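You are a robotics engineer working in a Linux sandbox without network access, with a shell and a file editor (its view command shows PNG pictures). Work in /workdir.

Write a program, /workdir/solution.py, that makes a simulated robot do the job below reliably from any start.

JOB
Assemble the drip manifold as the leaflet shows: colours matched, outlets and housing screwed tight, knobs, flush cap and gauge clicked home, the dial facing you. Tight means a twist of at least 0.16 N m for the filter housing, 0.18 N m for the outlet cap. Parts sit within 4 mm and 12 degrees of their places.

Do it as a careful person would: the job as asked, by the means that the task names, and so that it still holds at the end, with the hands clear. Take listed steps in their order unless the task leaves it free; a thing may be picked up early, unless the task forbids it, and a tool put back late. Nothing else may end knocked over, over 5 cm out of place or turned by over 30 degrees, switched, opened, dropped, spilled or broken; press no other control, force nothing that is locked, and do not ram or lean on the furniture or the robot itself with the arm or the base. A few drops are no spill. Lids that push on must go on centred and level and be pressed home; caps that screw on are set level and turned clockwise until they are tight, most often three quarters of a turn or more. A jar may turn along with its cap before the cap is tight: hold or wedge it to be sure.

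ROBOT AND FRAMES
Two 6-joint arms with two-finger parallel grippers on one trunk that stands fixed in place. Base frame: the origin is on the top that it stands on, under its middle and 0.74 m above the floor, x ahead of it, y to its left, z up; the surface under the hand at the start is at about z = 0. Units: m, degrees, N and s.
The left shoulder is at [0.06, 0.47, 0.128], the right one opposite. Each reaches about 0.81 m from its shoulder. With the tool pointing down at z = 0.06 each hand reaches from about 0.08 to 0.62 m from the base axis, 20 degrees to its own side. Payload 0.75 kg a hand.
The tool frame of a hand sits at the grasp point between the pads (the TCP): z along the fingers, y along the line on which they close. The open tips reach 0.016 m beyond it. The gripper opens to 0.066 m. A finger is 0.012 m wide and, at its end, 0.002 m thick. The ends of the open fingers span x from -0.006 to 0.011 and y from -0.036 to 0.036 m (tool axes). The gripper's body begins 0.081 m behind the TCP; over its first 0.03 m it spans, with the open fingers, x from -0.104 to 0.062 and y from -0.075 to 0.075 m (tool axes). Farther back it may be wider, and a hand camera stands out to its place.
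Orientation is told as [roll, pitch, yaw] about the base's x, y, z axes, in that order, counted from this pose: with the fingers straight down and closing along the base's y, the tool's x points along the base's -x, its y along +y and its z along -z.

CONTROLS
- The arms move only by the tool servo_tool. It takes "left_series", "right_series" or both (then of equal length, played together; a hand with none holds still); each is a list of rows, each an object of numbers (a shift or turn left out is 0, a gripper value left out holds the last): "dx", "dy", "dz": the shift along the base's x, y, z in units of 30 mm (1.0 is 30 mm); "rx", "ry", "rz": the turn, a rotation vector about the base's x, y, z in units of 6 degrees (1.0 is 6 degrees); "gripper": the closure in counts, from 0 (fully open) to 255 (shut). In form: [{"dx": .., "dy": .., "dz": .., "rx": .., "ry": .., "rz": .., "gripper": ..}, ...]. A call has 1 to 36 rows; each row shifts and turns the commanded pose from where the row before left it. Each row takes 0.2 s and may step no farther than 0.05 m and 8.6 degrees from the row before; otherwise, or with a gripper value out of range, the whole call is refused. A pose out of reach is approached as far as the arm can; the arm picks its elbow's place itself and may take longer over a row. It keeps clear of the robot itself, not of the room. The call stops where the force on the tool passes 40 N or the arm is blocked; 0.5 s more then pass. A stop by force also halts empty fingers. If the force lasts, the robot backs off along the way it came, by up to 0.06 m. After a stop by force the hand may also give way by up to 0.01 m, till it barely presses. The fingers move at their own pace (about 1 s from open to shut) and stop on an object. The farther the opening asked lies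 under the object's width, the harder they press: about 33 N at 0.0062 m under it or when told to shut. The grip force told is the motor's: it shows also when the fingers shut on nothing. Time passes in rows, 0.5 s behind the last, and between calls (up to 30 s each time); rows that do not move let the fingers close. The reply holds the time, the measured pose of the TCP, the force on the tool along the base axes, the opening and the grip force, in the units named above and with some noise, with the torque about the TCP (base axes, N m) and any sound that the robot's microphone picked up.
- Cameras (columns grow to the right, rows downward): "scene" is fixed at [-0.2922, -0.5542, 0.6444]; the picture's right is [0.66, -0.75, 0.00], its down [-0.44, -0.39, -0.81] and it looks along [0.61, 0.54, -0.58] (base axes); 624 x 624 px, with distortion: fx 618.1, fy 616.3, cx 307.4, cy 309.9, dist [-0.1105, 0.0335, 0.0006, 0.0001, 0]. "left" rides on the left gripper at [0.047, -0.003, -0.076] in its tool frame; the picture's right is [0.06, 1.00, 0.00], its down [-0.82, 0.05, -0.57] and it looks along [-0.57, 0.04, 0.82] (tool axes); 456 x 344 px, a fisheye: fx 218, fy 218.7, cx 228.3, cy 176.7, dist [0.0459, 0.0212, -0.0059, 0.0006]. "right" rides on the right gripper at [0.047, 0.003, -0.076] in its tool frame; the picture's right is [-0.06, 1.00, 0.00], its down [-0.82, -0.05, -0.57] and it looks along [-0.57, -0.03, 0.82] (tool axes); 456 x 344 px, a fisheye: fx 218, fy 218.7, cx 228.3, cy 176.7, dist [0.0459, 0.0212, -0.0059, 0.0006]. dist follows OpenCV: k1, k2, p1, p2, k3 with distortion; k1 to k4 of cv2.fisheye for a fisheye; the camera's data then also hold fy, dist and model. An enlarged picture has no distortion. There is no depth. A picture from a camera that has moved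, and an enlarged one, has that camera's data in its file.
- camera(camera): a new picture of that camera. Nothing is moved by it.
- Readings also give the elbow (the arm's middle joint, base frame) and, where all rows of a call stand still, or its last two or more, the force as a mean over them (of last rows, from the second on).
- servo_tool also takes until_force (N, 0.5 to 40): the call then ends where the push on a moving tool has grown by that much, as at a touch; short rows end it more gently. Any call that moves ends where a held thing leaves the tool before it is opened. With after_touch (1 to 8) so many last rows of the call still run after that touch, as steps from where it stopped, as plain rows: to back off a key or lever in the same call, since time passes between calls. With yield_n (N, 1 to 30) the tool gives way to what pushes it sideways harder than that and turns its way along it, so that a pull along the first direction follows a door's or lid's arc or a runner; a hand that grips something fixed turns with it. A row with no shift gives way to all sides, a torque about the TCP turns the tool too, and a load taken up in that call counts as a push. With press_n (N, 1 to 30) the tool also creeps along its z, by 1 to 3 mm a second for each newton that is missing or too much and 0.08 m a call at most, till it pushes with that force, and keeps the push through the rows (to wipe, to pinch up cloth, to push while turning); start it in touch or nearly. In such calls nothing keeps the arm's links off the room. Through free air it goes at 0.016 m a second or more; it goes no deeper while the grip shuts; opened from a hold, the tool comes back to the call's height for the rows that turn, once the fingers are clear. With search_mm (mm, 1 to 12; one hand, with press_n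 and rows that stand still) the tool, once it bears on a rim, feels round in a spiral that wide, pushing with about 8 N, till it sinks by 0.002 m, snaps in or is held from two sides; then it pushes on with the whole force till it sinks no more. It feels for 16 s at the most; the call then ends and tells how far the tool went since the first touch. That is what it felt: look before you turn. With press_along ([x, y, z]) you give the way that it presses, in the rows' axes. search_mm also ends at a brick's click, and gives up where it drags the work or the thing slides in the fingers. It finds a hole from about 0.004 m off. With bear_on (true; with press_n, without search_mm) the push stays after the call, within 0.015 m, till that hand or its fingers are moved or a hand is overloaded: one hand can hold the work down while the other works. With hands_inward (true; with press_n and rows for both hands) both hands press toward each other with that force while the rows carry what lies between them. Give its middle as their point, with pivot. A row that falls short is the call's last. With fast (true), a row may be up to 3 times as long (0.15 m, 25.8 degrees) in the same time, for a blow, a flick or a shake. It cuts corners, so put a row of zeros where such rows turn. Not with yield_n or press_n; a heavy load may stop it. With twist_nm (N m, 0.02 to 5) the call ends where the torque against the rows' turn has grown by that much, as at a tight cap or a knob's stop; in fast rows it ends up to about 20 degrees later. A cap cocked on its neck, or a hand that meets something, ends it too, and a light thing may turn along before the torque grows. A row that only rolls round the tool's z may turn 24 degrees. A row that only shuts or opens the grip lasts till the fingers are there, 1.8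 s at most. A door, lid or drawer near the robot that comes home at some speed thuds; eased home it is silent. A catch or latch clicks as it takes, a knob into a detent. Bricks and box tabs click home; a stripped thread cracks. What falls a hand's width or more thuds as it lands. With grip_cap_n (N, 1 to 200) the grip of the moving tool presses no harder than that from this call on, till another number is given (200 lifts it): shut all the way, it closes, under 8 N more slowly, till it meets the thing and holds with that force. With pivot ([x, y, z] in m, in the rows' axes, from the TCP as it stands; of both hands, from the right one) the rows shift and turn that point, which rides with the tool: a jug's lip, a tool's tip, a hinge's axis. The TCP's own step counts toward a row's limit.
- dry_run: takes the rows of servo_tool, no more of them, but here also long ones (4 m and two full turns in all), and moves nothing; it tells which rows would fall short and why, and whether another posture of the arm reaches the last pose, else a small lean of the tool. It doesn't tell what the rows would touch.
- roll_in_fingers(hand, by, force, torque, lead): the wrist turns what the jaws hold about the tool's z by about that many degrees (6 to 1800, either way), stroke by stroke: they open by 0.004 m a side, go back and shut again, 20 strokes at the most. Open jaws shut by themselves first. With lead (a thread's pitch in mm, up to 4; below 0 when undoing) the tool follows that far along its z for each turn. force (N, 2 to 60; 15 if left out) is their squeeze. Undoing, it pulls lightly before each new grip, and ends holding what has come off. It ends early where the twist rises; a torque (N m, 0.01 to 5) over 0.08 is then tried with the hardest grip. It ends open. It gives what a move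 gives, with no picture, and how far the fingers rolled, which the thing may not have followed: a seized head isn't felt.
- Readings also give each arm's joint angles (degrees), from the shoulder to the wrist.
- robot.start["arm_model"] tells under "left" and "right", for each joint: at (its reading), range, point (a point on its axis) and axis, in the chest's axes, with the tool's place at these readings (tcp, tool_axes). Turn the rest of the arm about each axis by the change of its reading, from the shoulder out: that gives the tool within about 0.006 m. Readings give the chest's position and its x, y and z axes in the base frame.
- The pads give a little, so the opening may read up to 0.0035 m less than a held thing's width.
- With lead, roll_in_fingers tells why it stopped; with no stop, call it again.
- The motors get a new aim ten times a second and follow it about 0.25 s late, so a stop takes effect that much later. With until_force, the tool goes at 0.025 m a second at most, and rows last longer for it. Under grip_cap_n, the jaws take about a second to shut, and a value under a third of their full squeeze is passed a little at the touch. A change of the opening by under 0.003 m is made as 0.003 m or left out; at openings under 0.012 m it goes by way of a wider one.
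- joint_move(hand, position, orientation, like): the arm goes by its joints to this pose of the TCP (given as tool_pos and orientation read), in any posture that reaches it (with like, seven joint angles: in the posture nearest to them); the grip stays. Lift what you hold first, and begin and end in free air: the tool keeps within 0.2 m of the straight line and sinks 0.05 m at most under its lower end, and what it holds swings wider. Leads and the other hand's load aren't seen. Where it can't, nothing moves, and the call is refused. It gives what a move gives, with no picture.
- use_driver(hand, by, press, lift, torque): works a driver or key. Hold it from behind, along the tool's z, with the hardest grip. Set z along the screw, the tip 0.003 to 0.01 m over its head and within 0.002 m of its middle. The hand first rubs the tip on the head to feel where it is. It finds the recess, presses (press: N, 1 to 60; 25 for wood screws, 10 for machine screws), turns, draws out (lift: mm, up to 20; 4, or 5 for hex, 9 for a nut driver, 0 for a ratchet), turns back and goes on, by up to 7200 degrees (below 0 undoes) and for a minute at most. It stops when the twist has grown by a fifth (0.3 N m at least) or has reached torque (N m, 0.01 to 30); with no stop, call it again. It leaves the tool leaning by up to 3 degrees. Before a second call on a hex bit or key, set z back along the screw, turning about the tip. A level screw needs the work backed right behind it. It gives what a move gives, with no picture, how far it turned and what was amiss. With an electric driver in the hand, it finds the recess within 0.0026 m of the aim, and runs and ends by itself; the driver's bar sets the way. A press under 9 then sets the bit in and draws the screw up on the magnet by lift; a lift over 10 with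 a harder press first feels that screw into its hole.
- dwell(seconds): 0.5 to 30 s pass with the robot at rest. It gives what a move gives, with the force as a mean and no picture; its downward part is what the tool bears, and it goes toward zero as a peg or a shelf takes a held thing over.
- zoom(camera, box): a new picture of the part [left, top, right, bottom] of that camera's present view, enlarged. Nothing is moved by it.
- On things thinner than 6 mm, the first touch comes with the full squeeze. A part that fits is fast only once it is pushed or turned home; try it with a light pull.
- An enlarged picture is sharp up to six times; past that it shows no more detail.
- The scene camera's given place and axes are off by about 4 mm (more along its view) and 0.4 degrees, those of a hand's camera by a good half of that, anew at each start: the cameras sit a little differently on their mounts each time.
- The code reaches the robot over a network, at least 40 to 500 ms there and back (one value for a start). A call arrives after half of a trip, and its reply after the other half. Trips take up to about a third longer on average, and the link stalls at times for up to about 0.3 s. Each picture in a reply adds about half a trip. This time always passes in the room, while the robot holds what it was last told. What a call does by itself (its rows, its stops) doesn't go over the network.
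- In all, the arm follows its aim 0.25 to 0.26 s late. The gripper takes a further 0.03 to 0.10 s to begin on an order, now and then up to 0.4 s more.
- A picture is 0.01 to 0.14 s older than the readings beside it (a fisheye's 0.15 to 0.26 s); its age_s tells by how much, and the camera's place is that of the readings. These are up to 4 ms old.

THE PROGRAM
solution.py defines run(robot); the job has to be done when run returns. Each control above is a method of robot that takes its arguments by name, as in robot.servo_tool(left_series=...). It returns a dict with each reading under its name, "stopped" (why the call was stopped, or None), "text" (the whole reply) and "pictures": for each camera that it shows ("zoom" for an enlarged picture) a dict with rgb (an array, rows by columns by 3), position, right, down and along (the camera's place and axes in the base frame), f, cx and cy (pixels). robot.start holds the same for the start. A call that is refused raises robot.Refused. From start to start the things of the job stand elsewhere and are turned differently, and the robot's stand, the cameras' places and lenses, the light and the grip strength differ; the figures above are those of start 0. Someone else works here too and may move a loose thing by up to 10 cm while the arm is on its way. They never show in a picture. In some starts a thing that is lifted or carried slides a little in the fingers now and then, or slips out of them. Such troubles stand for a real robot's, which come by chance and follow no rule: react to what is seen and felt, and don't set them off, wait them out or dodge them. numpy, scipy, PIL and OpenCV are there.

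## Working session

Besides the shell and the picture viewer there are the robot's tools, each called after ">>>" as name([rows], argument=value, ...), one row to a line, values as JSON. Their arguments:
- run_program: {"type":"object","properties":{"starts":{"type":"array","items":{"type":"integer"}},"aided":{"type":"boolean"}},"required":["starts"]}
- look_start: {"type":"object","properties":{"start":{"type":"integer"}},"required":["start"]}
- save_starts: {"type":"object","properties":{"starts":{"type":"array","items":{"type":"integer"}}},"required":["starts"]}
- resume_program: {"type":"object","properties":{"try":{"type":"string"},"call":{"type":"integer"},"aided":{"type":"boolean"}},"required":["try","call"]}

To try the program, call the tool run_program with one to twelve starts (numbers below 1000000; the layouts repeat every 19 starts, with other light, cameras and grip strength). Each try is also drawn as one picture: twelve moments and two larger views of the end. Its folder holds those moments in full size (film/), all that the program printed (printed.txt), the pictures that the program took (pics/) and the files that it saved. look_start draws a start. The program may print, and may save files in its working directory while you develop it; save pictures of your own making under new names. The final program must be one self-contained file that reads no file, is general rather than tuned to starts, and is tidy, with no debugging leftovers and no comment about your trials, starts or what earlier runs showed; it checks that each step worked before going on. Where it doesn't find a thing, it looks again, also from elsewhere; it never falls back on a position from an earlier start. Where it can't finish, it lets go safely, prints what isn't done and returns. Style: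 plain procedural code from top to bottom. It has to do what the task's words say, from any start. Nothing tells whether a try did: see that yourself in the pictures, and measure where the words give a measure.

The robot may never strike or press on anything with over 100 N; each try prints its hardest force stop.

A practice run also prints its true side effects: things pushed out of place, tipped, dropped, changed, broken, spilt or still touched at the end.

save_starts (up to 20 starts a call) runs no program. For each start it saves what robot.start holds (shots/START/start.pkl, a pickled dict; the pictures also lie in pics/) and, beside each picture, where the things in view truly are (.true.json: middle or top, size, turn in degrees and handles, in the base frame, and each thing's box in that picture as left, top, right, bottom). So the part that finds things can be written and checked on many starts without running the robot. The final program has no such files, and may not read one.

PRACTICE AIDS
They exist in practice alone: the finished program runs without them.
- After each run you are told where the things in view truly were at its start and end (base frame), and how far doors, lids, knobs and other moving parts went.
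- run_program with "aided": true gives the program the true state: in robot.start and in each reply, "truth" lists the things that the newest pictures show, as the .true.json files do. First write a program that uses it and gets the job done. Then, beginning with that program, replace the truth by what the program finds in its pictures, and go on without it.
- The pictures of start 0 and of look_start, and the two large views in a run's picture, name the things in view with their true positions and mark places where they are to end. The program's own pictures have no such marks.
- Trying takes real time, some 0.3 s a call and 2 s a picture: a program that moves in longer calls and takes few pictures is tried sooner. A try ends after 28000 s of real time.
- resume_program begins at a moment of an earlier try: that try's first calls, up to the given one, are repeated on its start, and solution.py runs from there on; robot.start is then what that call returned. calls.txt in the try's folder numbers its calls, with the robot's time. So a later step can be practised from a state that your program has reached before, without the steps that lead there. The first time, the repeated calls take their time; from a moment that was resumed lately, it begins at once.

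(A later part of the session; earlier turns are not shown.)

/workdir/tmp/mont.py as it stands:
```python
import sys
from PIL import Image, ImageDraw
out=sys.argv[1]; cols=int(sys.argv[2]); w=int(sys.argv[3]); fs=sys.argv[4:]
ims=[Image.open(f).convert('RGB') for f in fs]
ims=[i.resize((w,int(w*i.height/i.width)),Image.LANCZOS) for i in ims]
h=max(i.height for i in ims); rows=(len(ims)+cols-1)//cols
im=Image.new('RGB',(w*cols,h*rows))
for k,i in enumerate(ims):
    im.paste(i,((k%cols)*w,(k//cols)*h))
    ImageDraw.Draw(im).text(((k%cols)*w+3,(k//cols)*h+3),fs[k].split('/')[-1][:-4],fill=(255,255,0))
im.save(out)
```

>>> run_program(starts=[22,24,25,26,27,28,29,30,31,32])

```text
start 22: the program ran to its end; ended at 2039 s after 878 calls; force stops 0; side effects: none; picture: runs/033_start22/film.png
truly, at the start (base frame, m): drip manifold middle [0.416, 0.012, 0.039], turned -91.0 degrees; filter screen middle [0.196, 0.237, 0.029], turned 50.0 degrees; flow insert middle [0.301, -0.092, 0.013], turned -123.0 degrees; line marker middle [0.289, -0.354, 0.056], turned -86.0 degrees; flow insert middle [0.363, 0.295, 0.013], turned -71.0 degrees; line marker middle [0.381, -0.347, 0.056], turned -86.0 degrees; flow insert middle [0.306, -0.03, 0.013], turned -68.0 degrees; line marker middle [0.243, -0.357, 0.056], turned -86.0 degrees; flow insert middle [0.239, -0.251, 0.013], turned 1.0 degrees; line marker middle [0.335, -0.35, 0.056], turned -86.0 degrees; filter housing middle [0.443, 0.295, 0.025], turned -140.0 degrees; flush cap middle [0.535, 0.313, 0.008], turned 105.0 degrees; pressure gauge middle [0.182, -0.175, 0.01], turned 156.0 degrees; outlet cap middle [0.089, 0.3, 0.021], turned -8.0 degrees; valve knob middle [0.193, -0.077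, 0.008], turned 14.0 degrees; outlet cap middle [0.282, 0.298, 0.021], turned -127.0 degrees
truly, at the end (base frame, m): drip manifold middle [0.413, 0.013, 0.039], turned -92.0 degrees; filter screen middle [0.429, 0.159, 0.087], turned 106.0 degrees; line marker middle [0.467, 0.033, 0.068], turned -92.0 degrees; line marker middle [0.466, -0.031, 0.068], turned -93.0 degrees; line marker middle [0.461, -0.095, 0.068], turned -92.0 degrees; line marker middle [0.461, -0.159, 0.068], turned -92.0 degrees; filter housing middle [0.43, 0.158, 0.097], turned 65.0 degrees; flush cap middle [0.43, 0.158, 0.129], turned 119.0 degrees; pressure gauge middle [0.427, 0.094, 0.092], turned -92.0 degrees; outlet cap middle [0.425, 0.034, 0.089], turned 51.0 degrees; valve knob middle [0.38, 0.036, 0.054], turned 84.0 degrees; outlet cap middle [0.418, -0.157, 0.089], turned 0.0 degrees; valve knob middle [0.373, -0.156, 0.054], turned 73.0 degrees; outlet cap middle [0.423, -0.03, 0.089], turned -100.0 degrees; valve knob middle [0.375, -0.092, 0.054], turned -18.0 degrees; outlet cap middle [0.42, -0.093, 0.089], turned 45.0 degrees
the knob cannot be taken as planned; trying again
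the knob cannot be taken as planned; trying again
the knob cannot be taken as planned; trying again
the marker is not home; trying again
The manifold is assembled.

start 24: the program ran to its end; ended at 301 s after 156 calls; force stops 0; side effects: none; picture: runs/033_start24/film.png
truly, at the start (base frame, m): drip manifold middle [0.42, 0.056, 0.039], turned -90.0 degrees; filter screen middle [0.28, 0.417, 0.029], turned -112.0 degrees; flow insert middle [0.163, 0.155, 0.013], turned 13.0 degrees; line marker middle [0.398, -0.309, 0.056], turned -111.0 degrees; flow insert middle [0.501, 0.329, 0.013], turned 45.0 degrees; line marker middle [0.483, -0.342, 0.056], turned -111.0 degrees; flow insert middle [0.229, -0.098, 0.013], turned -66.0 degrees; line marker middle [0.355, -0.293, 0.056], turned -111.0 degrees; flow insert middle [0.143, -0.111, 0.013], turned 54.0 degrees; line marker middle [0.44, -0.326, 0.056], turned -111.0 degrees; filter housing middle [0.158, 0.245, 0.025], turned 65.0 degrees; flush cap middle [0.296, 0.026, 0.008], turned 126.0 degrees; pressure gauge middle [0.231, 0.285, 0.01], turned -79.0 degrees; outlet cap middle [0.355, 0.345, 0.021], turned 131.0 degrees; valve knob middle [0.23, -0.014, 0.008], turned 74.0 degrees; outlet cap middle [0.066, 0.309, 0.021], turned -115.0 degrees
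truly, at the end (base frame, m): drip manifold middle [0.42, 0.056, 0.039], turned -90.0 degrees; filter screen middle [0.28, 0.417, 0.029], turned -112.0 degrees; flow insert middle [0.163, 0.155, 0.013], turned 13.0 degrees; line marker middle [0.398, -0.309, 0.056], turned -111.0 degrees; flow insert middle [0.501, 0.329, 0.013], turned 45.0 degrees; line marker middle [0.483, -0.342, 0.056], turned -111.0 degrees; flow insert middle [0.229, -0.098, 0.013], turned -66.0 degrees; line marker middle [0.355, -0.293, 0.056], turned -111.0 degrees; flow insert middle [0.143, -0.111, 0.013], turned 54.0 degrees; line marker middle [0.44, -0.326, 0.056], turned -111.0 degrees; filter housing middle [0.158, 0.245, 0.025], turned 65.0 degrees; flush cap middle [0.296, 0.026, 0.008], turned 126.0 degrees; pressure gauge middle [0.231, 0.285, 0.01], turned -79.0 degrees; outlet cap middle [0.355, 0.345, 0.021], turned 131.0 degrees; valve knob middle [0.386, 0.013, 0.054], turned 144.0 degrees; outlet cap middle [0.066, 0.309, 0.021], turned -115.0 degrees
the knob cannot be taken as planned; trying again
the knob cannot be taken as planned; trying again
the knob cannot be taken as planned; trying again
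the knob cannot be taken as planned; trying again
the knob cannot be taken as planned; trying again
the knob cannot be taken as planned; trying again
the knob cannot be taken as planned; trying again
the knob cannot be taken as planned; trying again
the knob cannot be taken as planned; trying again
the knob cannot be taken as planned; trying again
the knob cannot be taken as planned; trying again
the knob cannot be taken as planned; trying again
the knob cannot be taken as planned; trying again
Giving up: the knob could not be fitted.
Not done: knob, knob, green insert, orange insert, blue insert, red insert, cap, cap, cap, cap, screen, housing, flush cap, gauge, green marker, orange marker, blue marker, red marker.

start 25: the program ran to its end; ended at 1658 s after 859 calls; force stops 9, the hardest at 40 N; side effects: none; picture: runs/033_start25/film.png
truly, at the start (base frame, m): drip manifold middle [0.384, 0.036, 0.039], turned -90.0 degrees; filter screen middle [0.39, 0.42, 0.029], turned -110.0 degrees; flow insert middle [0.202, -0.142, 0.013], turned 159.0 degrees; line marker middle [0.385, -0.297, 0.056], turned -89.0 degrees; flow insert middle [0.15, 0.213, 0.013], turned 104.0 degrees; line marker middle [0.477, -0.295, 0.056], turned -89.0 degrees; flow insert middle [0.196, 0.108, 0.013], turned 169.0 degrees; line marker middle [0.339, -0.298, 0.056], turned -89.0 degrees; flow insert middle [0.229, 0.318, 0.013], turned -103.0 degrees; line marker middle [0.431, -0.296, 0.056], turned -89.0 degrees; filter housing middle [0.219, 0.419, 0.025], turned -102.0 degrees; flush cap middle [0.274, 0.117, 0.008], turned -87.0 degrees; pressure gauge middle [0.122, 0.306, 0.01], turned 143.0 degrees; outlet cap middle [0.067, 0.219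, 0.021], turned 160.0 degrees; valve knob middle [0.256, -0.147, 0.008], turned -158.0 degrees; outlet cap middle [0.264, 0.044, 0.021], turned -109.0 degrees
truly, at the end (base frame, m): drip manifold middle [0.38, 0.036, 0.039], turned -91.0 degrees; filter screen middle [0.294, 0.045, 0.013], turned 173.0 degrees; line marker middle [0.385, -0.297, 0.056], turned -89.0 degrees; line marker middle [0.477, -0.295, 0.056], turned -89.0 degrees; line marker middle [0.339, -0.298, 0.056], turned -89.0 degrees; line marker middle [0.431, -0.296, 0.056], turned -89.0 degrees; filter housing middle [0.219, 0.419, 0.025], turned -102.0 degrees; flush cap middle [0.274, 0.117, 0.008], turned -87.0 degrees; pressure gauge middle [0.122, 0.306, 0.01], turned 143.0 degrees; outlet cap middle [0.391, 0.058, 0.089], turned -130.0 degrees; valve knob middle [0.344, -0.069, 0.054], turned 166.0 degrees; outlet cap middle [0.388, -0.134, 0.089], turned -98.0 degrees; valve knob middle [0.345, -0.005, 0.054], turned 104.0 degrees; outlet cap middle [0.389, -0.07, 0.089], turned 21.0 degrees; valve knob middle [0.346, 0.059, 0.054], turned -56.0 degrees; outlet cap middle [0.39, -0.006, 0.089], turned -122.0 degrees
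nd): the force on the tool passed its limit at 40 N (the readings are from after the stop); the commanded pose is now the measured one; trying again
the left hand met something: stopped in row 9 (left hand): the force on the tool passed its limit at 40 N (the readings are from after the stop); the commanded pose is now the measured one; trying again
the left hand met something: stopped in row 9 (left hand): the force on the tool passed its limit at 40 N (the readings are from after the stop); the commanded pose is now the measured one; trying again
the left hand met something: stopped in row 9 (left hand): the force on the tool passed its limit at 40 N (the readings are from after the stop); the commanded pose is now the measured one; trying again
the left hand met something: stopped in row 5 (left hand): the force on the tool passed its limit at 40 N (the readings are from after the stop); the commanded pose is now the measured one; trying again
the fingers did not get hold of the knob; trying again
the knob cannot be taken as planned; trying again
the knob cannot be taken as planned; trying again
the knob cannot be taken as planned; trying again
the knob cannot be taken as planned; trying again
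the knob cannot be taken as planned; trying again
the knob cannot be taken as planned; trying again
the knob cannot be taken as planned; trying again
the knob cannot be taken as planned; trying again
the knob cannot be taken as planned; trying again
the knob cannot be taken as planned; trying again
the right hand met something: stopped in row 9 (right hand): the force on the tool passed its limit at 40 N (the readings are from after the stop); the commanded pose is now the measured one; trying again
the cap cannot be taken as planned; trying again
there is no way to take the screen; trying again
there is no way to take the screen; trying again
there is no way to take the screen; trying again
there is no way to take the screen; trying again
there is no way to take the screen; trying again
there is no way to take the screen; trying again
there is no way to take the screen; trying again
there is no way to take the screen; trying again
there is no way to take the screen; trying again
there is no way to take the screen; trying again
there is no way to take the screen; trying again
there is no way to take the screen; trying again
Giving up: the screen could not be fitted.
Not done: screen, housing, flush cap, gauge, green marker, orange marker, blue marker, red marker.

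start 26: the program ran to its end; ended at 401 s after 218 calls; force stops 0; side effects: none; picture: runs/033_start26/film.png
truly, at the start (base frame, m): drip manifold middle [0.434, -0.014, 0.039], turned -90.0 degrees; filter screen middle [0.433, 0.259, 0.029], turned 43.0 degrees; flow insert middle [0.189, -0.095, 0.013], turned -48.0 degrees; line marker middle [0.434, -0.386, 0.056], turned -101.0 degrees; flow insert middle [0.104, 0.31, 0.013], turned 169.0 degrees; line marker middle [0.524, -0.404, 0.056], turned -101.0 degrees; flow insert middle [0.402, -0.305, 0.013], turned -126.0 degrees; line marker middle [0.389, -0.378, 0.056], turned -101.0 degrees; flow insert middle [0.153, 0.027, 0.013], turned 80.0 degrees; line marker middle [0.479, -0.395, 0.056], turned -101.0 degrees; filter housing middle [0.248, 0.334, 0.025], turned -75.0 degrees; flush cap middle [0.449, 0.447, 0.008], turned 74.0 degrees; pressure gauge middle [0.259, 0.108, 0.01], turned -169.0 degrees; outlet cap middle [0.117, 0.131, 0.021], turned -99.0 degrees; valve knob middle [0.501, -0.297, 0.008], turned -11.0 degrees; outlet cap middle [0.118, -0.122, 0.021], turned -155.0 degrees
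truly, at the end (base frame, m): drip manifold middle [0.434, -0.015, 0.039], turned -90.0 degrees; filter screen middle [0.433, 0.259, 0.029], turned 43.0 degrees; flow insert middle [0.189, -0.095, 0.013], turned -48.0 degrees; line marker middle [0.434, -0.386, 0.056], turned -101.0 degrees; flow insert middle [0.104, 0.31, 0.013], turned 169.0 degrees; line marker middle [0.524, -0.404, 0.056], turned -101.0 degrees; flow insert middle [0.402, -0.305, 0.013], turned -126.0 degrees; line marker middle [0.389, -0.378, 0.056], turned -101.0 degrees; line marker middle [0.479, -0.395, 0.056], turned -101.0 degrees; filter housing middle [0.248, 0.334, 0.025], turned -75.0 degrees; flush cap middle [0.449, 0.447, 0.008], turned 74.0 degrees; pressure gauge middle [0.259, 0.108, 0.01], turned -169.0 degrees; valve knob middle [0.4, -0.057, 0.054], turned -42.0 degrees; outlet cap middle [0.118, -0.122, 0.021], turned -155.0 degrees; valve knob middle [0.217, -0.016, 0.008], turned -154.0 degrees; outlet cap middle [0.307, -0.284, 0.021], turned 178.0 degrees
the knob cannot be taken as planned; trying again
the knob cannot be taken as planned; trying again
the knob cannot be taken as planned; trying again
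the knob cannot be taken as planned; trying again
the knob cannot be taken as planned; trying again
the knob cannot be taken as planned; trying again
the knob cannot be taken as planned; trying again
the knob cannot be taken as planned; trying again
the knob cannot be taken as planned; trying again
the knob cannot be taken as planned; trying again
the knob cannot be taken as planned; trying again
the knob cannot be taken as planned; trying again
the knob cannot be taken as planned; trying again
the knob cannot be taken as planned; trying again
the knob cannot be taken as planned; trying again
the knob cannot be taken as planned; trying again
the knob cannot be taken as planned; trying again
the knob cannot be taken as planned; trying again
the knob cannot be taken as planned; trying again
the knob cannot be taken as planned; trying again
Giving up: the knob could not be fitted.
Not done: knob, green insert, orange insert, blue insert, red insert, cap, cap, cap, cap, screen, housing, flush cap, gauge, green marker, orange marker, blue marker, red marker.

start 27: the program ran to its end; ended at 1903 s after 1057 calls; force stops 0; side effects: none; picture: runs/033_start27/film.png
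truly, at the start (base frame, m): drip manifold middle [0.367, 0.038, 0.039], turned -90.0 degrees; filter screen middle [0.218, 0.165, 0.029], turned -34.0 degrees; flow insert middle [0.117, 0.172, 0.013], turned 124.0 degrees; line marker middle [0.308, -0.231, 0.056], turned -86.0 degrees; flow insert middle [0.249, 0.45, 0.013], turned 170.0 degrees; line marker middle [0.4, -0.225, 0.056], turned -86.0 degrees; flow insert middle [0.103, 0.121, 0.013], turned 106.0 degrees; line marker middle [0.262, -0.234, 0.056], turned -86.0 degrees; flow insert middle [0.088, 0.293, 0.013], turned -70.0 degrees; line marker middle [0.354, -0.228, 0.056], turned -86.0 degrees; filter housing middle [0.456, 0.335, 0.025], turned -97.0 degrees; flush cap middle [0.17, 0.373, 0.008], turned -43.0 degrees; pressure gauge middle [0.001, 0.166, 0.01], turned -13.0 degrees; outlet cap middle [0.246, 0.075, 0.021], turned 43.0 degrees; valve knob middle [0.099, 0.073, 0.008], turned -90.0 degrees; outlet cap middle [0.353, 0.348, 0.021], turned 149.0 degrees
truly, at the end (base frame, m): drip manifold middle [0.364, 0.04, 0.039], turned -91.0 degrees; filter screen middle [0.517, 0.205, 0.013], turned -81.0 degrees; line marker middle [0.308, -0.231, 0.056], turned -86.0 degrees; line marker middle [0.4, -0.225, 0.056], turned -86.0 degrees; line marker middle [0.262, -0.234, 0.056], turned -86.0 degrees; line marker middle [0.354, -0.228, 0.056], turned -86.0 degrees; filter housing middle [0.456, 0.335, 0.025], turned -97.0 degrees; flush cap middle [0.17, 0.373, 0.008], turned -43.0 degrees; pressure gauge middle [0.001, 0.166, 0.01], turned -13.0 degrees; outlet cap middle [0.373, -0.066, 0.089], turned -52.0 degrees; valve knob middle [0.33, 0.063, 0.054], turned 0.0 degrees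; outlet cap middle [0.375, 0.062, 0.089], turned 156.0 degrees; valve knob middle [0.328, -0.065, 0.054], turned -105.0 degrees; outlet cap middle [0.372, -0.13, 0.089], turned 22.0 degrees; valve knob middle [0.329, -0.001, 0.054], turned -135.0 degrees; outlet cap middle [0.374, -0.002, 0.089], turned 129.0 degrees
the cap cannot be taken as planned; trying again
the cap cannot be taken as planned; trying again
the cap cannot be taken as planned; trying again
the screen is not home; trying again
the fingers did not get hold of the screen; trying again
the fingers did not get hold of the screen; trying again
no screen is to be seen; trying again
no screen is to be seen; trying again
no screen is to be seen; trying again
no screen is to be seen; trying again
no screen is to be seen; trying again
no screen is to be seen; trying again
no screen is to be seen; trying again
no screen is to be seen; trying again
no screen is to be seen; trying again
Giving up: the screen could not be fitted.
Not done: screen, housing, flush cap, gauge, green marker, orange marker, blue marker, red marker.

start 28: the program ran to its end; ended at 2223 s after 1251 calls; force stops 0; side effects: none; picture: runs/033_start28/film.png
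truly, at the start (base frame, m): drip manifold middle [0.434, -0.014, 0.039], turned -90.0 degrees; filter screen middle [0.264, 0.038, 0.029], turned -149.0 degrees; flow insert middle [0.274, -0.022, 0.013], turned 84.0 degrees; line marker middle [0.363, -0.331, 0.056], turned -94.0 degrees; flow insert middle [0.106, 0.194, 0.013], turned 8.0 degrees; line marker middle [0.455, -0.338, 0.056], turned -94.0 degrees; flow insert middle [0.218, -0.345, 0.013], turned -93.0 degrees; line marker middle [0.317, -0.328, 0.056], turned -94.0 degrees; flow insert middle [0.207, 0.295, 0.013], turned -5.0 degrees; line marker middle [0.409, -0.334, 0.056], turned -94.0 degrees; filter housing middle [0.381, 0.282, 0.025], turned -108.0 degrees; flush cap middle [0.219, 0.118, 0.008], turned 83.0 degrees; pressure gauge middle [0.497, 0.283, 0.01], turned 106.0 degrees; outlet cap middle [0.216, -0.074, 0.021], turned -87.0 degrees; valve knob middle [0.268, 0.093, 0.008], turned 45.0 degrees; outlet cap middle [0.417, 0.368, 0.021], turned 44.0 degrees
truly, at the end (base frame, m): drip manifold middle [0.43, -0.015, 0.039], turned -91.0 degrees; filter screen middle [0.443, 0.103, 0.085], turned 138.0 degrees; line marker middle [0.363, -0.331, 0.056], turned -94.0 degrees; line marker middle [0.455, -0.338, 0.056], turned -94.0 degrees; line marker middle [0.317, -0.328, 0.056], turned -94.0 degrees; line marker middle [0.409, -0.334, 0.056], turned -94.0 degrees; filter housing middle [0.354, 0.289, 0.025], turned 171.0 degrees; flush cap middle [0.219, 0.118, 0.008], turned 83.0 degrees; pressure gauge middle [0.497, 0.283, 0.01], turned 106.0 degrees; outlet cap middle [0.437, -0.185, 0.089], turned 176.0 degrees; valve knob middle [0.396, 0.008, 0.054], turned 102.0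 degrees; outlet cap middle [0.441, 0.007, 0.089], turned 68.0 degrees; valve knob middle [0.395, -0.056, 0.054], turned -169.0 degrees; outlet cap middle [0.438, -0.121, 0.089], turned -139.0 degrees; valve knob middle [0.392, -0.184, 0.054], turned -98.0 degrees; outlet cap middle [0.44, -0.057, 0.089], turned -33.0 degrees
the markers in the rack could not be told apart; looking again
the markers in the rack could not be told apart; looking again
the knob cannot be taken as planned; trying again
the knob cannot be taken as planned; trying again
the knob cannot be taken as planned; trying again
the knob cannot be taken as planned; trying again
the knob cannot be taken as planned; trying again
the knob cannot be taken as planned; trying again
the knob cannot be taken as planned; trying again
the knob cannot be taken as planned; trying again
the knob cannot be taken as planned; trying again
the knob cannot be taken as planned; trying again
the knob cannot be taken as planned; trying again
the screen is not home; trying again
the fingers did not get hold of the screen; trying again
the fingers did not get hold of the screen; trying again
no screen is to be seen; trying again
no screen is to be seen; trying again
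no screen is to be seen; trying again
no screen is to be seen; trying again
no screen is to be seen; trying again
no screen is to be seen; trying again
no screen is to be seen; trying again
no screen is to be seen; trying again
no screen is to be seen; trying again
Giving up: the screen could not be fitted.
Not done: screen, housing, flush cap, gauge, green marker, orange marker, blue marker, red marker.

start 29: the program ran to its end; ended at 1979 s after 940 calls; force stops 0; side effects: none; picture: runs/033_start29/film.png
truly, at the start (base frame, m): drip manifold middle [0.434, -0.014, 0.039], turned -90.0 degrees; filter screen middle [0.199, -0.008, 0.029], turned -178.0 degrees; flow insert middle [0.331, 0.021, 0.013], turned 107.0 degrees; line marker middle [0.313, -0.349, 0.056], turned -69.0 degrees; flow insert middle [0.11, 0.198, 0.013], turned -81.0 degrees; line marker middle [0.399, -0.316, 0.056], turned -69.0 degrees; flow insert middle [0.213, 0.107, 0.013], turned 13.0 degrees; line marker middle [0.27, -0.366, 0.056], turned -69.0 degrees; flow insert middle [0.243, 0.031, 0.013], turned 105.0 degrees; line marker middle [0.356, -0.333, 0.056], turned -69.0 degrees; filter housing middle [0.368, 0.37, 0.025], turned -126.0 degrees; flush cap middle [0.312, 0.275, 0.008], turned 179.0 degrees; pressure gauge middle [0.114, 0.073, 0.01], turned 25.0 degrees; outlet cap middle [0.101, -0.085, 0.021], turned 154.0 degrees; valve knob middle [0.191, -0.14, 0.008], turned 54.0 degrees; outlet cap middle [0.32, -0.244, 0.021], turned 121.0 degrees
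truly, at the end (base frame, m): drip manifold middle [0.438, -0.012, 0.039], turned -91.0 degrees; filter screen middle [0.451, 0.134, 0.087], turned -105.0 degrees; line marker middle [0.492, 0.009, 0.068], turned -91.0 degrees; line marker middle [0.49, -0.055, 0.068], turned -91.0 degrees; line marker middle [0.489, -0.12, 0.068], turned -91.0 degrees; line marker middle [0.491, -0.184, 0.068], turned -91.0 degrees; filter housing middle [0.452, 0.133, 0.097], turned -47.0 degrees; flush cap middle [0.452, 0.133, 0.129], turned -137.0 degrees; pressure gauge middle [0.451, 0.069, 0.092], turned -91.0 degrees; outlet cap middle [0.447, -0.119, 0.089], turned 44.0 degrees; valve knob middle [0.405, 0.01, 0.054], turned 134.0 degrees; outlet cap middle [0.449, -0.055, 0.089], turned 131.0 degrees; valve knob middle [0.404, -0.054, 0.054], turned -110.0 degrees; outlet cap middle [0.446, -0.183, 0.089], turned 51.0 degrees; valve knob middle [0.402, -0.118, 0.054], turned -106.0 degrees; outlet cap middle [0.45, 0.009, 0.089], turned 148.0 degrees
the markers in the rack could not be told apart; looking again
the markers in the rack could not be told apart; looking again
the gauge cannot be taken as planned; trying again
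the gauge cannot be taken as planned; trying again
the gauge cannot be brought over its place; trying again
The manifold is assembled.

start 30: the program ran to its end; ended at 954 s after 594 calls; force stops 0; side effects: none; picture: runs/033_start30/film.png
truly, at the start (base frame, m): drip manifold middle [0.365, -0.009, 0.039], turned -90.0 degrees; filter screen middle [0.307, 0.332, 0.029], turned -48.0 degrees; flow insert middle [0.238, -0.044, 0.013], turned -36.0 degrees; line marker middle [0.32, -0.373, 0.056], turned -93.0 degrees; flow insert middle [0.394, 0.249, 0.013], turned 4.0 degrees; line marker middle [0.412, -0.379, 0.056], turned -93.0 degrees; flow insert middle [0.307, -0.301, 0.013], turned 22.0 degrees; line marker middle [0.274, -0.371, 0.056], turned -93.0 degrees; flow insert middle [0.137, 0.299, 0.013], turned -29.0 degrees; line marker middle [0.366, -0.376, 0.056], turned -93.0 degrees; filter housing middle [0.381, 0.352, 0.025], turned -79.0 degrees; flush cap middle [0.159, -0.069, 0.008], turned 120.0 degrees; pressure gauge middle [0.229, 0.255, 0.01], turned -131.0 degrees; outlet cap middle [0.243, -0.171, 0.021], turned 110.0 degrees; valve knob middle [0.118, -0.222, 0.008], turned -105.0 degrees; outlet cap middle [0.129, 0.11, 0.021], turned -46.0 degrees
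truly, at the end (base frame, m): drip manifold middle [0.369, -0.007, 0.039], turned -91.0 degrees; filter screen middle [0.307, 0.332, 0.029], turned -48.0 degrees; line marker middle [0.32, -0.373, 0.056], turned -93.0 degrees; flow insert middle [0.38, -0.049, 0.075], turned 3.0 degrees; line marker middle [0.412, -0.379, 0.056], turned -93.0 degrees; flow insert middle [0.378, -0.114, 0.075], turned -23.0 degrees; line marker middle [0.274, -0.371, 0.056], turned -93.0 degrees; flow insert middle [0.376, -0.177, 0.075], turned -119.0 degrees; line marker middle [0.366, -0.376, 0.056], turned -93.0 degrees; filter housing middle [0.381, 0.352, 0.025], turned -79.0 degrees; flush cap middle [0.159, -0.069, 0.008], turned 120.0 degrees; pressure gauge middle [0.229, 0.255, 0.01], turned -131.0 degrees; outlet cap middle [0.243, -0.171, 0.021], turned 110.0 degrees; valve knob middle [0.334, -0.048, 0.054], turned -147.0 degrees; outlet cap middle [0.381, 0.014, 0.089], turned 9.0 degrees; valve knob middle [0.333, -0.112, 0.054], turned -39.0 degrees
the markers in the rack could not be told apart; looking again
the markers in the rack could not be told apart; looking again
the knob cannot be taken as planned; trying again
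the fingers did not get hold of the knob; trying again
the knob cannot be taken as planned; trying again
the knob cannot be taken as planned; trying again
the knob is not where it was; trying again
the knob cannot be taken as planned; trying again
the fingers did not get hold of the cap; trying again
the fingers did not get hold of the cap; trying again
the fingers did not get hold of the cap; trying again
the fingers did not get hold of the cap; trying again
the fingers did not get hold of the cap; trying again
the fingers did not get hold of the cap; trying again
the fingers did not get hold of the cap; trying again
the fingers did not get hold of the cap; trying again
the fingers did not get hold of the cap; trying again
the fingers did not get hold of the cap; trying again
the fingers did not get hold of the cap; trying again
the fingers did not get hold of the cap; trying again
Giving up: the cap could not be fitted.
Not done: cap, cap, cap, screen, housing, flush cap, gauge, green marker, orange marker, blue marker, red marker.

start 31: the program ran to its end; ended at 2385 s after 1396 calls; force stops 4, the hardest at 45 N; side effects: none; picture: runs/033_start31/film.png
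truly, at the start (base frame, m): drip manifold middle [0.433, -0.082, 0.039], turned -88.0 degrees; filter screen middle [0.496, 0.231, 0.029], turned -94.0 degrees; flow insert middle [0.229, -0.081, 0.013], turned -128.0 degrees; line marker middle [0.308, -0.367, 0.056], turned -99.0 degrees; flow insert middle [0.082, 0.15, 0.013], turned -79.0 degrees; line marker middle [0.399, -0.381, 0.056], turned -99.0 degrees; flow insert middle [0.192, -0.333, 0.013], turned -92.0 degrees; line marker middle [0.262, -0.36, 0.056], turned -99.0 degrees; flow insert middle [0.319, -0.235, 0.013], turned -129.0 degrees; line marker middle [0.353, -0.374, 0.056], turned -99.0 degrees; filter housing middle [0.241, 0.047, 0.025], turned 84.0 degrees; flush cap middle [0.321, 0.096, 0.008], turned -62.0 degrees; pressure gauge middle [0.278, 0.342, 0.01], turned 67.0 degrees; outlet cap middle [0.297, -0.033, 0.021], turned -109.0 degrees; valve knob middle [0.141, -0.194, 0.008], turned -177.0 degrees; outlet cap middle [0.147, 0.173, 0.021], turned 96.0 degrees
truly, at the end (base frame, m): drip manifold middle [0.422, -0.07, 0.039], turned -100.0 degrees; filter screen middle [0.457, 0.072, 0.087], turned -75.0 degrees; line marker middle [0.479, -0.058, 0.068], turned -100.0 degrees; line marker middle [0.413, -0.377, 0.056], turned -93.0 degrees; line marker middle [0.468, -0.121, 0.068], turned -100.0 degrees; line marker middle [0.367, -0.375, 0.056], turned -93.0 degrees; filter housing middle [0.458, 0.072, 0.097], turned -84.0 degrees; flush cap middle [0.458, 0.072, 0.129], turned -6.0 degrees; pressure gauge middle [0.447, 0.009, 0.092], turned -92.0 degrees; outlet cap middle [0.414, -0.177, 0.089], turned 134.0 degrees; valve knob middle [0.392, -0.043, 0.054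], turned 96.0 degrees; outlet cap middle [0.403, -0.24, 0.089], turned -10.0 degrees; valve knob middle [0.381, -0.106, 0.054], turned -173.0 degrees; outlet cap middle [0.425, -0.113, 0.089], turned -2.0 degrees; valve knob middle [0.359, -0.232, 0.054], turned -148.0 degrees; outlet cap middle [0.436, -0.05, 0.089], turned 131.0 degrees
the right hand met something: stopped in row 6 (right hand): the force on the tool passed its limit at 43 N (the readings are from after the stop); the commanded pose is now the measured one; trying again
the knob cannot be taken as planned; trying again
the right hand met something: stopped in row 7 (right hand): the force on the tool passed its limit at 44 N (the readings are from after the stop); the commanded pose is now the measured one; trying again
the knob cannot be taken as planned; trying again
the knob cannot be taken as planned; trying again
the knob cannot be taken as planned; trying again
the right hand met something: stopped in row 9 (right hand): the force on the tool passed its limit at 45 N (the readings are from after the stop); the commanded pose is now the measured one; trying again
the right hand met something: stopped in row 8 (right hand): the force on the tool passed its limit at 44 N (the readings are from after the stop); the commanded pose is now the measured one; trying again
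the housing is not where it was; trying again
the gauge cannot be taken as planned; trying again
the gauge left the fingers; trying again
the gauge is not home; trying again
the gauge is not home; trying again
the marker is not where it was; trying again
the marker is not where it was; trying again
the marker is not home; trying again
the marker is not home; trying again
the fingers did not get hold of the marker; trying again
the fingers did not get hold of the marker; trying again
the fingers did not get hold of the marker; trying again
the fingers did not get hold of the marker; trying again
no marker is to be seen; trying again
no marker is to be seen; trying again
no marker is to be seen; trying again
no marker is to be seen; trying again
no marker is to be seen; trying again
no marker is to be seen; trying again
no marker is to be seen; trying again
no marker is to be seen; trying again
Giving up: the marker could not be fitted.
Not done: blue marker, red marker.

start 32: the program ran to its end; ended at 1812 s after 928 calls; force stops 0; side effects: none; picture: runs/033_start32/film.png
truly, at the start (base frame, m): drip manifold middle [0.434, -0.014, 0.039], turned -90.0 degrees; filter screen middle [0.177, 0.208, 0.029], turned -157.0 degrees; flow insert middle [0.288, -0.066, 0.013], turned -93.0 degrees; line marker middle [0.47, -0.38, 0.056], turned -86.0 degrees; flow insert middle [0.181, -0.108, 0.013], turned 130.0 degrees; line marker middle [0.562, -0.374, 0.056], turned -86.0 degrees; flow insert middle [0.199, -0.218, 0.013], turned 57.0 degrees; line marker middle [0.424, -0.383, 0.056], turned -86.0 degrees; flow insert middle [0.322, -0.338, 0.013], turned -147.0 degrees; line marker middle [0.516, -0.377, 0.056], turned -86.0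 degrees; filter housing middle [0.241, 0.365, 0.025], turned -37.0 degrees; flush cap middle [0.471, 0.388, 0.008], turned 178.0 degrees; pressure gauge middle [0.099, 0.131, 0.01], turned -81.0 degrees; outlet cap middle [0.317, -0.13, 0.021], turned -148.0 degrees; valve knob middle [0.185, 0.11, 0.008], turned -58.0 degrees; outlet cap middle [0.487, 0.285, 0.021], turned -133.0 degrees
truly, at the end (base frame, m): drip manifold middle [0.428, -0.013, 0.039], turned -91.0 degrees; filter screen middle [0.441, 0.134, 0.087], turned -102.0 degrees; line marker middle [0.481, 0.009, 0.068], turned -91.0 degrees; line marker middle [0.48, -0.055, 0.068], turned -91.0 degrees; line marker middle [0.479, -0.12, 0.068], turned -91.0 degrees; line marker middle [0.48, -0.184, 0.068], turned -91.0 degrees; filter housing middle [0.441, 0.133, 0.097], turned -32.0 degrees; flush cap middle [0.441, 0.133, 0.129], turned -167.0 degrees; pressure gauge middle [0.44, 0.069, 0.092], turned -91.0 degrees; outlet cap middle [0.438, -0.119, 0.089], turned 161.0 degrees; valve knob middle [0.395, 0.01, 0.054], turned -1.0 degrees; outlet cap middle [0.44, 0.009, 0.089], turned -131.0 degrees; valve knob middle [0.393, -0.118, 0.054], turned -143.0 degrees; outlet cap middle [0.437, -0.183, 0.089], turned -165.0 degrees; valve knob middle [0.394, -0.054, 0.054], turned -135.0 degrees; outlet cap middle [0.439, -0.055, 0.089], turned 173.0 degrees
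the markers in the rack could not be told apart; looking again
the knob cannot be taken as planned; trying again
the knob cannot be taken as planned; trying again
the knob cannot be taken as planned; trying again
the knob cannot be taken as planned; trying again
The manifold is assembled.
```

```bash
cd /workdir; tail -6 tmp/mem.txt; sort -k3 -n tmp/mem.txt | grep Mem | tail -1; grep -n "things\|TAKE\|look\|TROUBLE" runs/033_start24/dev.txt | cut -c1-600 | head -50
```

```text
00:48:28
Mem:            3984         391        2950          13         887        3593
0
00:49:28
Mem:            3984         368        3103          13         758        3616
0
Mem:            3984        2070        1525          13         620        1913
13:#41 things  rack[ 0.42 -0.32]/1/1.75  stand[0.27 0.25]/0/0.96  knob[ 0.29 -0.07]/0/0.92  flush cap[0.3  0.02]/0/0.92  knob[0.27 0.17]/0/0.91  cap[0.36 0.34]/0/1.05  knob[0.23 0.06]/0/0.97  cap[0.09 0.12]/0/0.90 green insert[0.16 0.15]/0/0.88  cap[ 0.22 -0.3 ]/0/1.03 blue insert[ 0.23 -0.1 ]/0/0.95  knob[ 0.23 -0.01]/0/0.92  housing[0.14 0.21]/96/1.10  gauge[0.26 0.29]/90/1.07 orange insert[0.5  0.33]/0/0.96  screen[0.28 0.42]/0/1.01 red insert[ 0.14 -0.11]/0/0.88  cap[0.07 0.31]/0/0.99
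15:#41 TAKE None knob left [ 0.27  0.17 -0.  ] cost 2.66 tilts 0.00 0.00 room 7.15 t 77.70
16:#45 look 0.38 miss [  1.92  -3.57 -58.96] [-0.22 -0.1   0.07]
17:#47 look 0.61 miss [ 2.34 -1.59  1.04] [-0.31 -0.3  -0.05]
18:#49 look 0.57 miss [0.3  0.96 0.86] [ 0.23  0.   -0.06]
37:#66 TAKE None knob left [ 0.23  0.06 -0.  ] cost 2.94 tilts 7.50 7.50 room 7.47 t 137.10
38:#69 look 0.21
39:#69 TROUBLE the knob cannot be taken as planned
41:#71 TAKE None knob left [ 0.23 -0.01  0.  ] cost 2.90 tilts 7.50 7.50 room 7.47 t 146.50
42:#74 look 0.27 miss [  4.64  -3.96 -60.03] [ 0.16 -0.15 -0.19]
43:#76 look 0.61 miss [ 0.86  0.04 -2.2 ] [ 0.16 -0.3  -0.25]
62:#93 TAKE None knob right [ 0.29 -0.07 -0.  ] cost 2.62 tilts 0.00 0.00 room 7.15 t 194.10
63:#97 look 0.18
64:#97 TROUBLE the knob cannot be taken as planned
66:#99 TAKE None knob right [ 0.29 -0.07 -0.  ] cost 2.62 tilts 0.00 0.00 room 7.15 t 208.80
67:#102 look 0.19
68:#102 TROUBLE the knob cannot be taken as planned
70:#104 TAKE None knob right [ 0.29 -0.07 -0.  ] cost 2.62 tilts 0.00 0.00 room 7.15 t 216.80
71:#107 look 0.19
72:#107 TROUBLE the knob cannot be taken as planned
74:#109 TAKE None knob right [ 0.29 -0.07 -0.  ] cost 2.62 tilts 0.00 0.00 room 7.15 t 224.80
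75:#112 look 0.19
76:#112 TROUBLE the knob cannot be taken as planned
78:#114 TAKE None knob right [ 0.29 -0.07 -0.  ] cost 2.62 tilts 0.00 0.00 room 7.15 t 232.70
79:#117 look 0.18
80:#117 TROUBLE the knob cannot be taken as planned
82:#119 TAKE None knob right [ 0.29 -0.07 -0.  ] cost 2.62 tilts 0.00 0.00 room 7.15 t 240.60
83:#122 look 0.18
84:#122 TROUBLE the knob cannot be taken as planned
86:#124 TAKE None knob right [ 0.29 -0.07  0.  ] cost 2.62 tilts 0.00 0.00 room 7.15 t 248.50
87:#127 look 0.18
88:#127 TROUBLE the knob cannot be taken as planned
90:#129 TAKE None knob right [ 0.29 -0.07  0.  ] cost 2.62 tilts 0.00 0.00 room 7.15 t 256.30
91:#132 look 0.22
92:#132 TROUBLE the knob cannot be taken as planned
94:#134 TAKE None knob right [ 0.29 -0.07  0.  ] cost 2.62 tilts 0.00 0.00 room 7.15 t 263.90
95:#137 look 0.15
96:#137 TROUBLE the knob cannot be taken as planned
98:#139 TAKE None knob right [ 0.29 -0.07  0.  ] cost 2.62 tilts 0.00 0.00 room 7.15 t 271.50
99:#142 look 0.19
100:#142 TROUBLE the knob cannot be taken as planned
102:#144 TAKE None knob right [ 0.29 -0.07  0.  ] cost 2.62 tilts 0.00 0.00 room 7.15 t 279.20
103:#147 look 0.18
104:#147 TROUBLE the knob cannot be taken as planned
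106:#149 TAKE None knob right [ 0.29 -0.07  0.  ] cost 2.62 tilts 0.00 0.00 room 7.15 t 287.00
107:#152 look 0.18
108:#152 TROUBLE the knob cannot be taken as planned
```

```bash
cd /workdir; ls runs/033_start24/ov | head -40; python tmp/mont.py tmp/a.png 4 400 runs/033_start24/ov/00{45,69,74,97}_look_knob.jpg $(ls runs/033_start26/ov/*look_knob.jpg | sed -n '1p;4p;9p;20p')
```

```text
0041_markers.jpg
0044_hover_knob.jpg
0045_look_knob.jpg
0047_look_knob.jpg
0049_look_knob.jpg
0052_hand_knob.jpg
0054_base.jpg
0056_hand_knob.jpg
0065_check_knob.jpg
0068_hover_knob.jpg
0069_look_knob.jpg
0073_hover_knob.jpg
0074_look_knob.jpg
0076_look_knob.jpg
0079_hand_knob.jpg
0081_base.jpg
0083_hand_knob.jpg
0092_check_knob.jpg
0096_hover_knob.jpg
0097_look_knob.jpg
0101_hover_knob.jpg
0102_look_knob.jpg
0106_hover_knob.jpg
0107_look_knob.jpg
0111_hover_knob.jpg
0112_look_knob.jpg
0116_hover_knob.jpg
0117_look_knob.jpg
0121_hover_knob.jpg
0122_look_knob.jpg
0126_hover_knob.jpg
0127_look_knob.jpg
0131_hover_knob.jpg
0132_look_knob.jpg
0136_hover_knob.jpg
0137_look_knob.jpg
0141_hover_knob.jpg
0142_look_knob.jpg
0146_hover_knob.jpg
0147_look_knob.jpg
```

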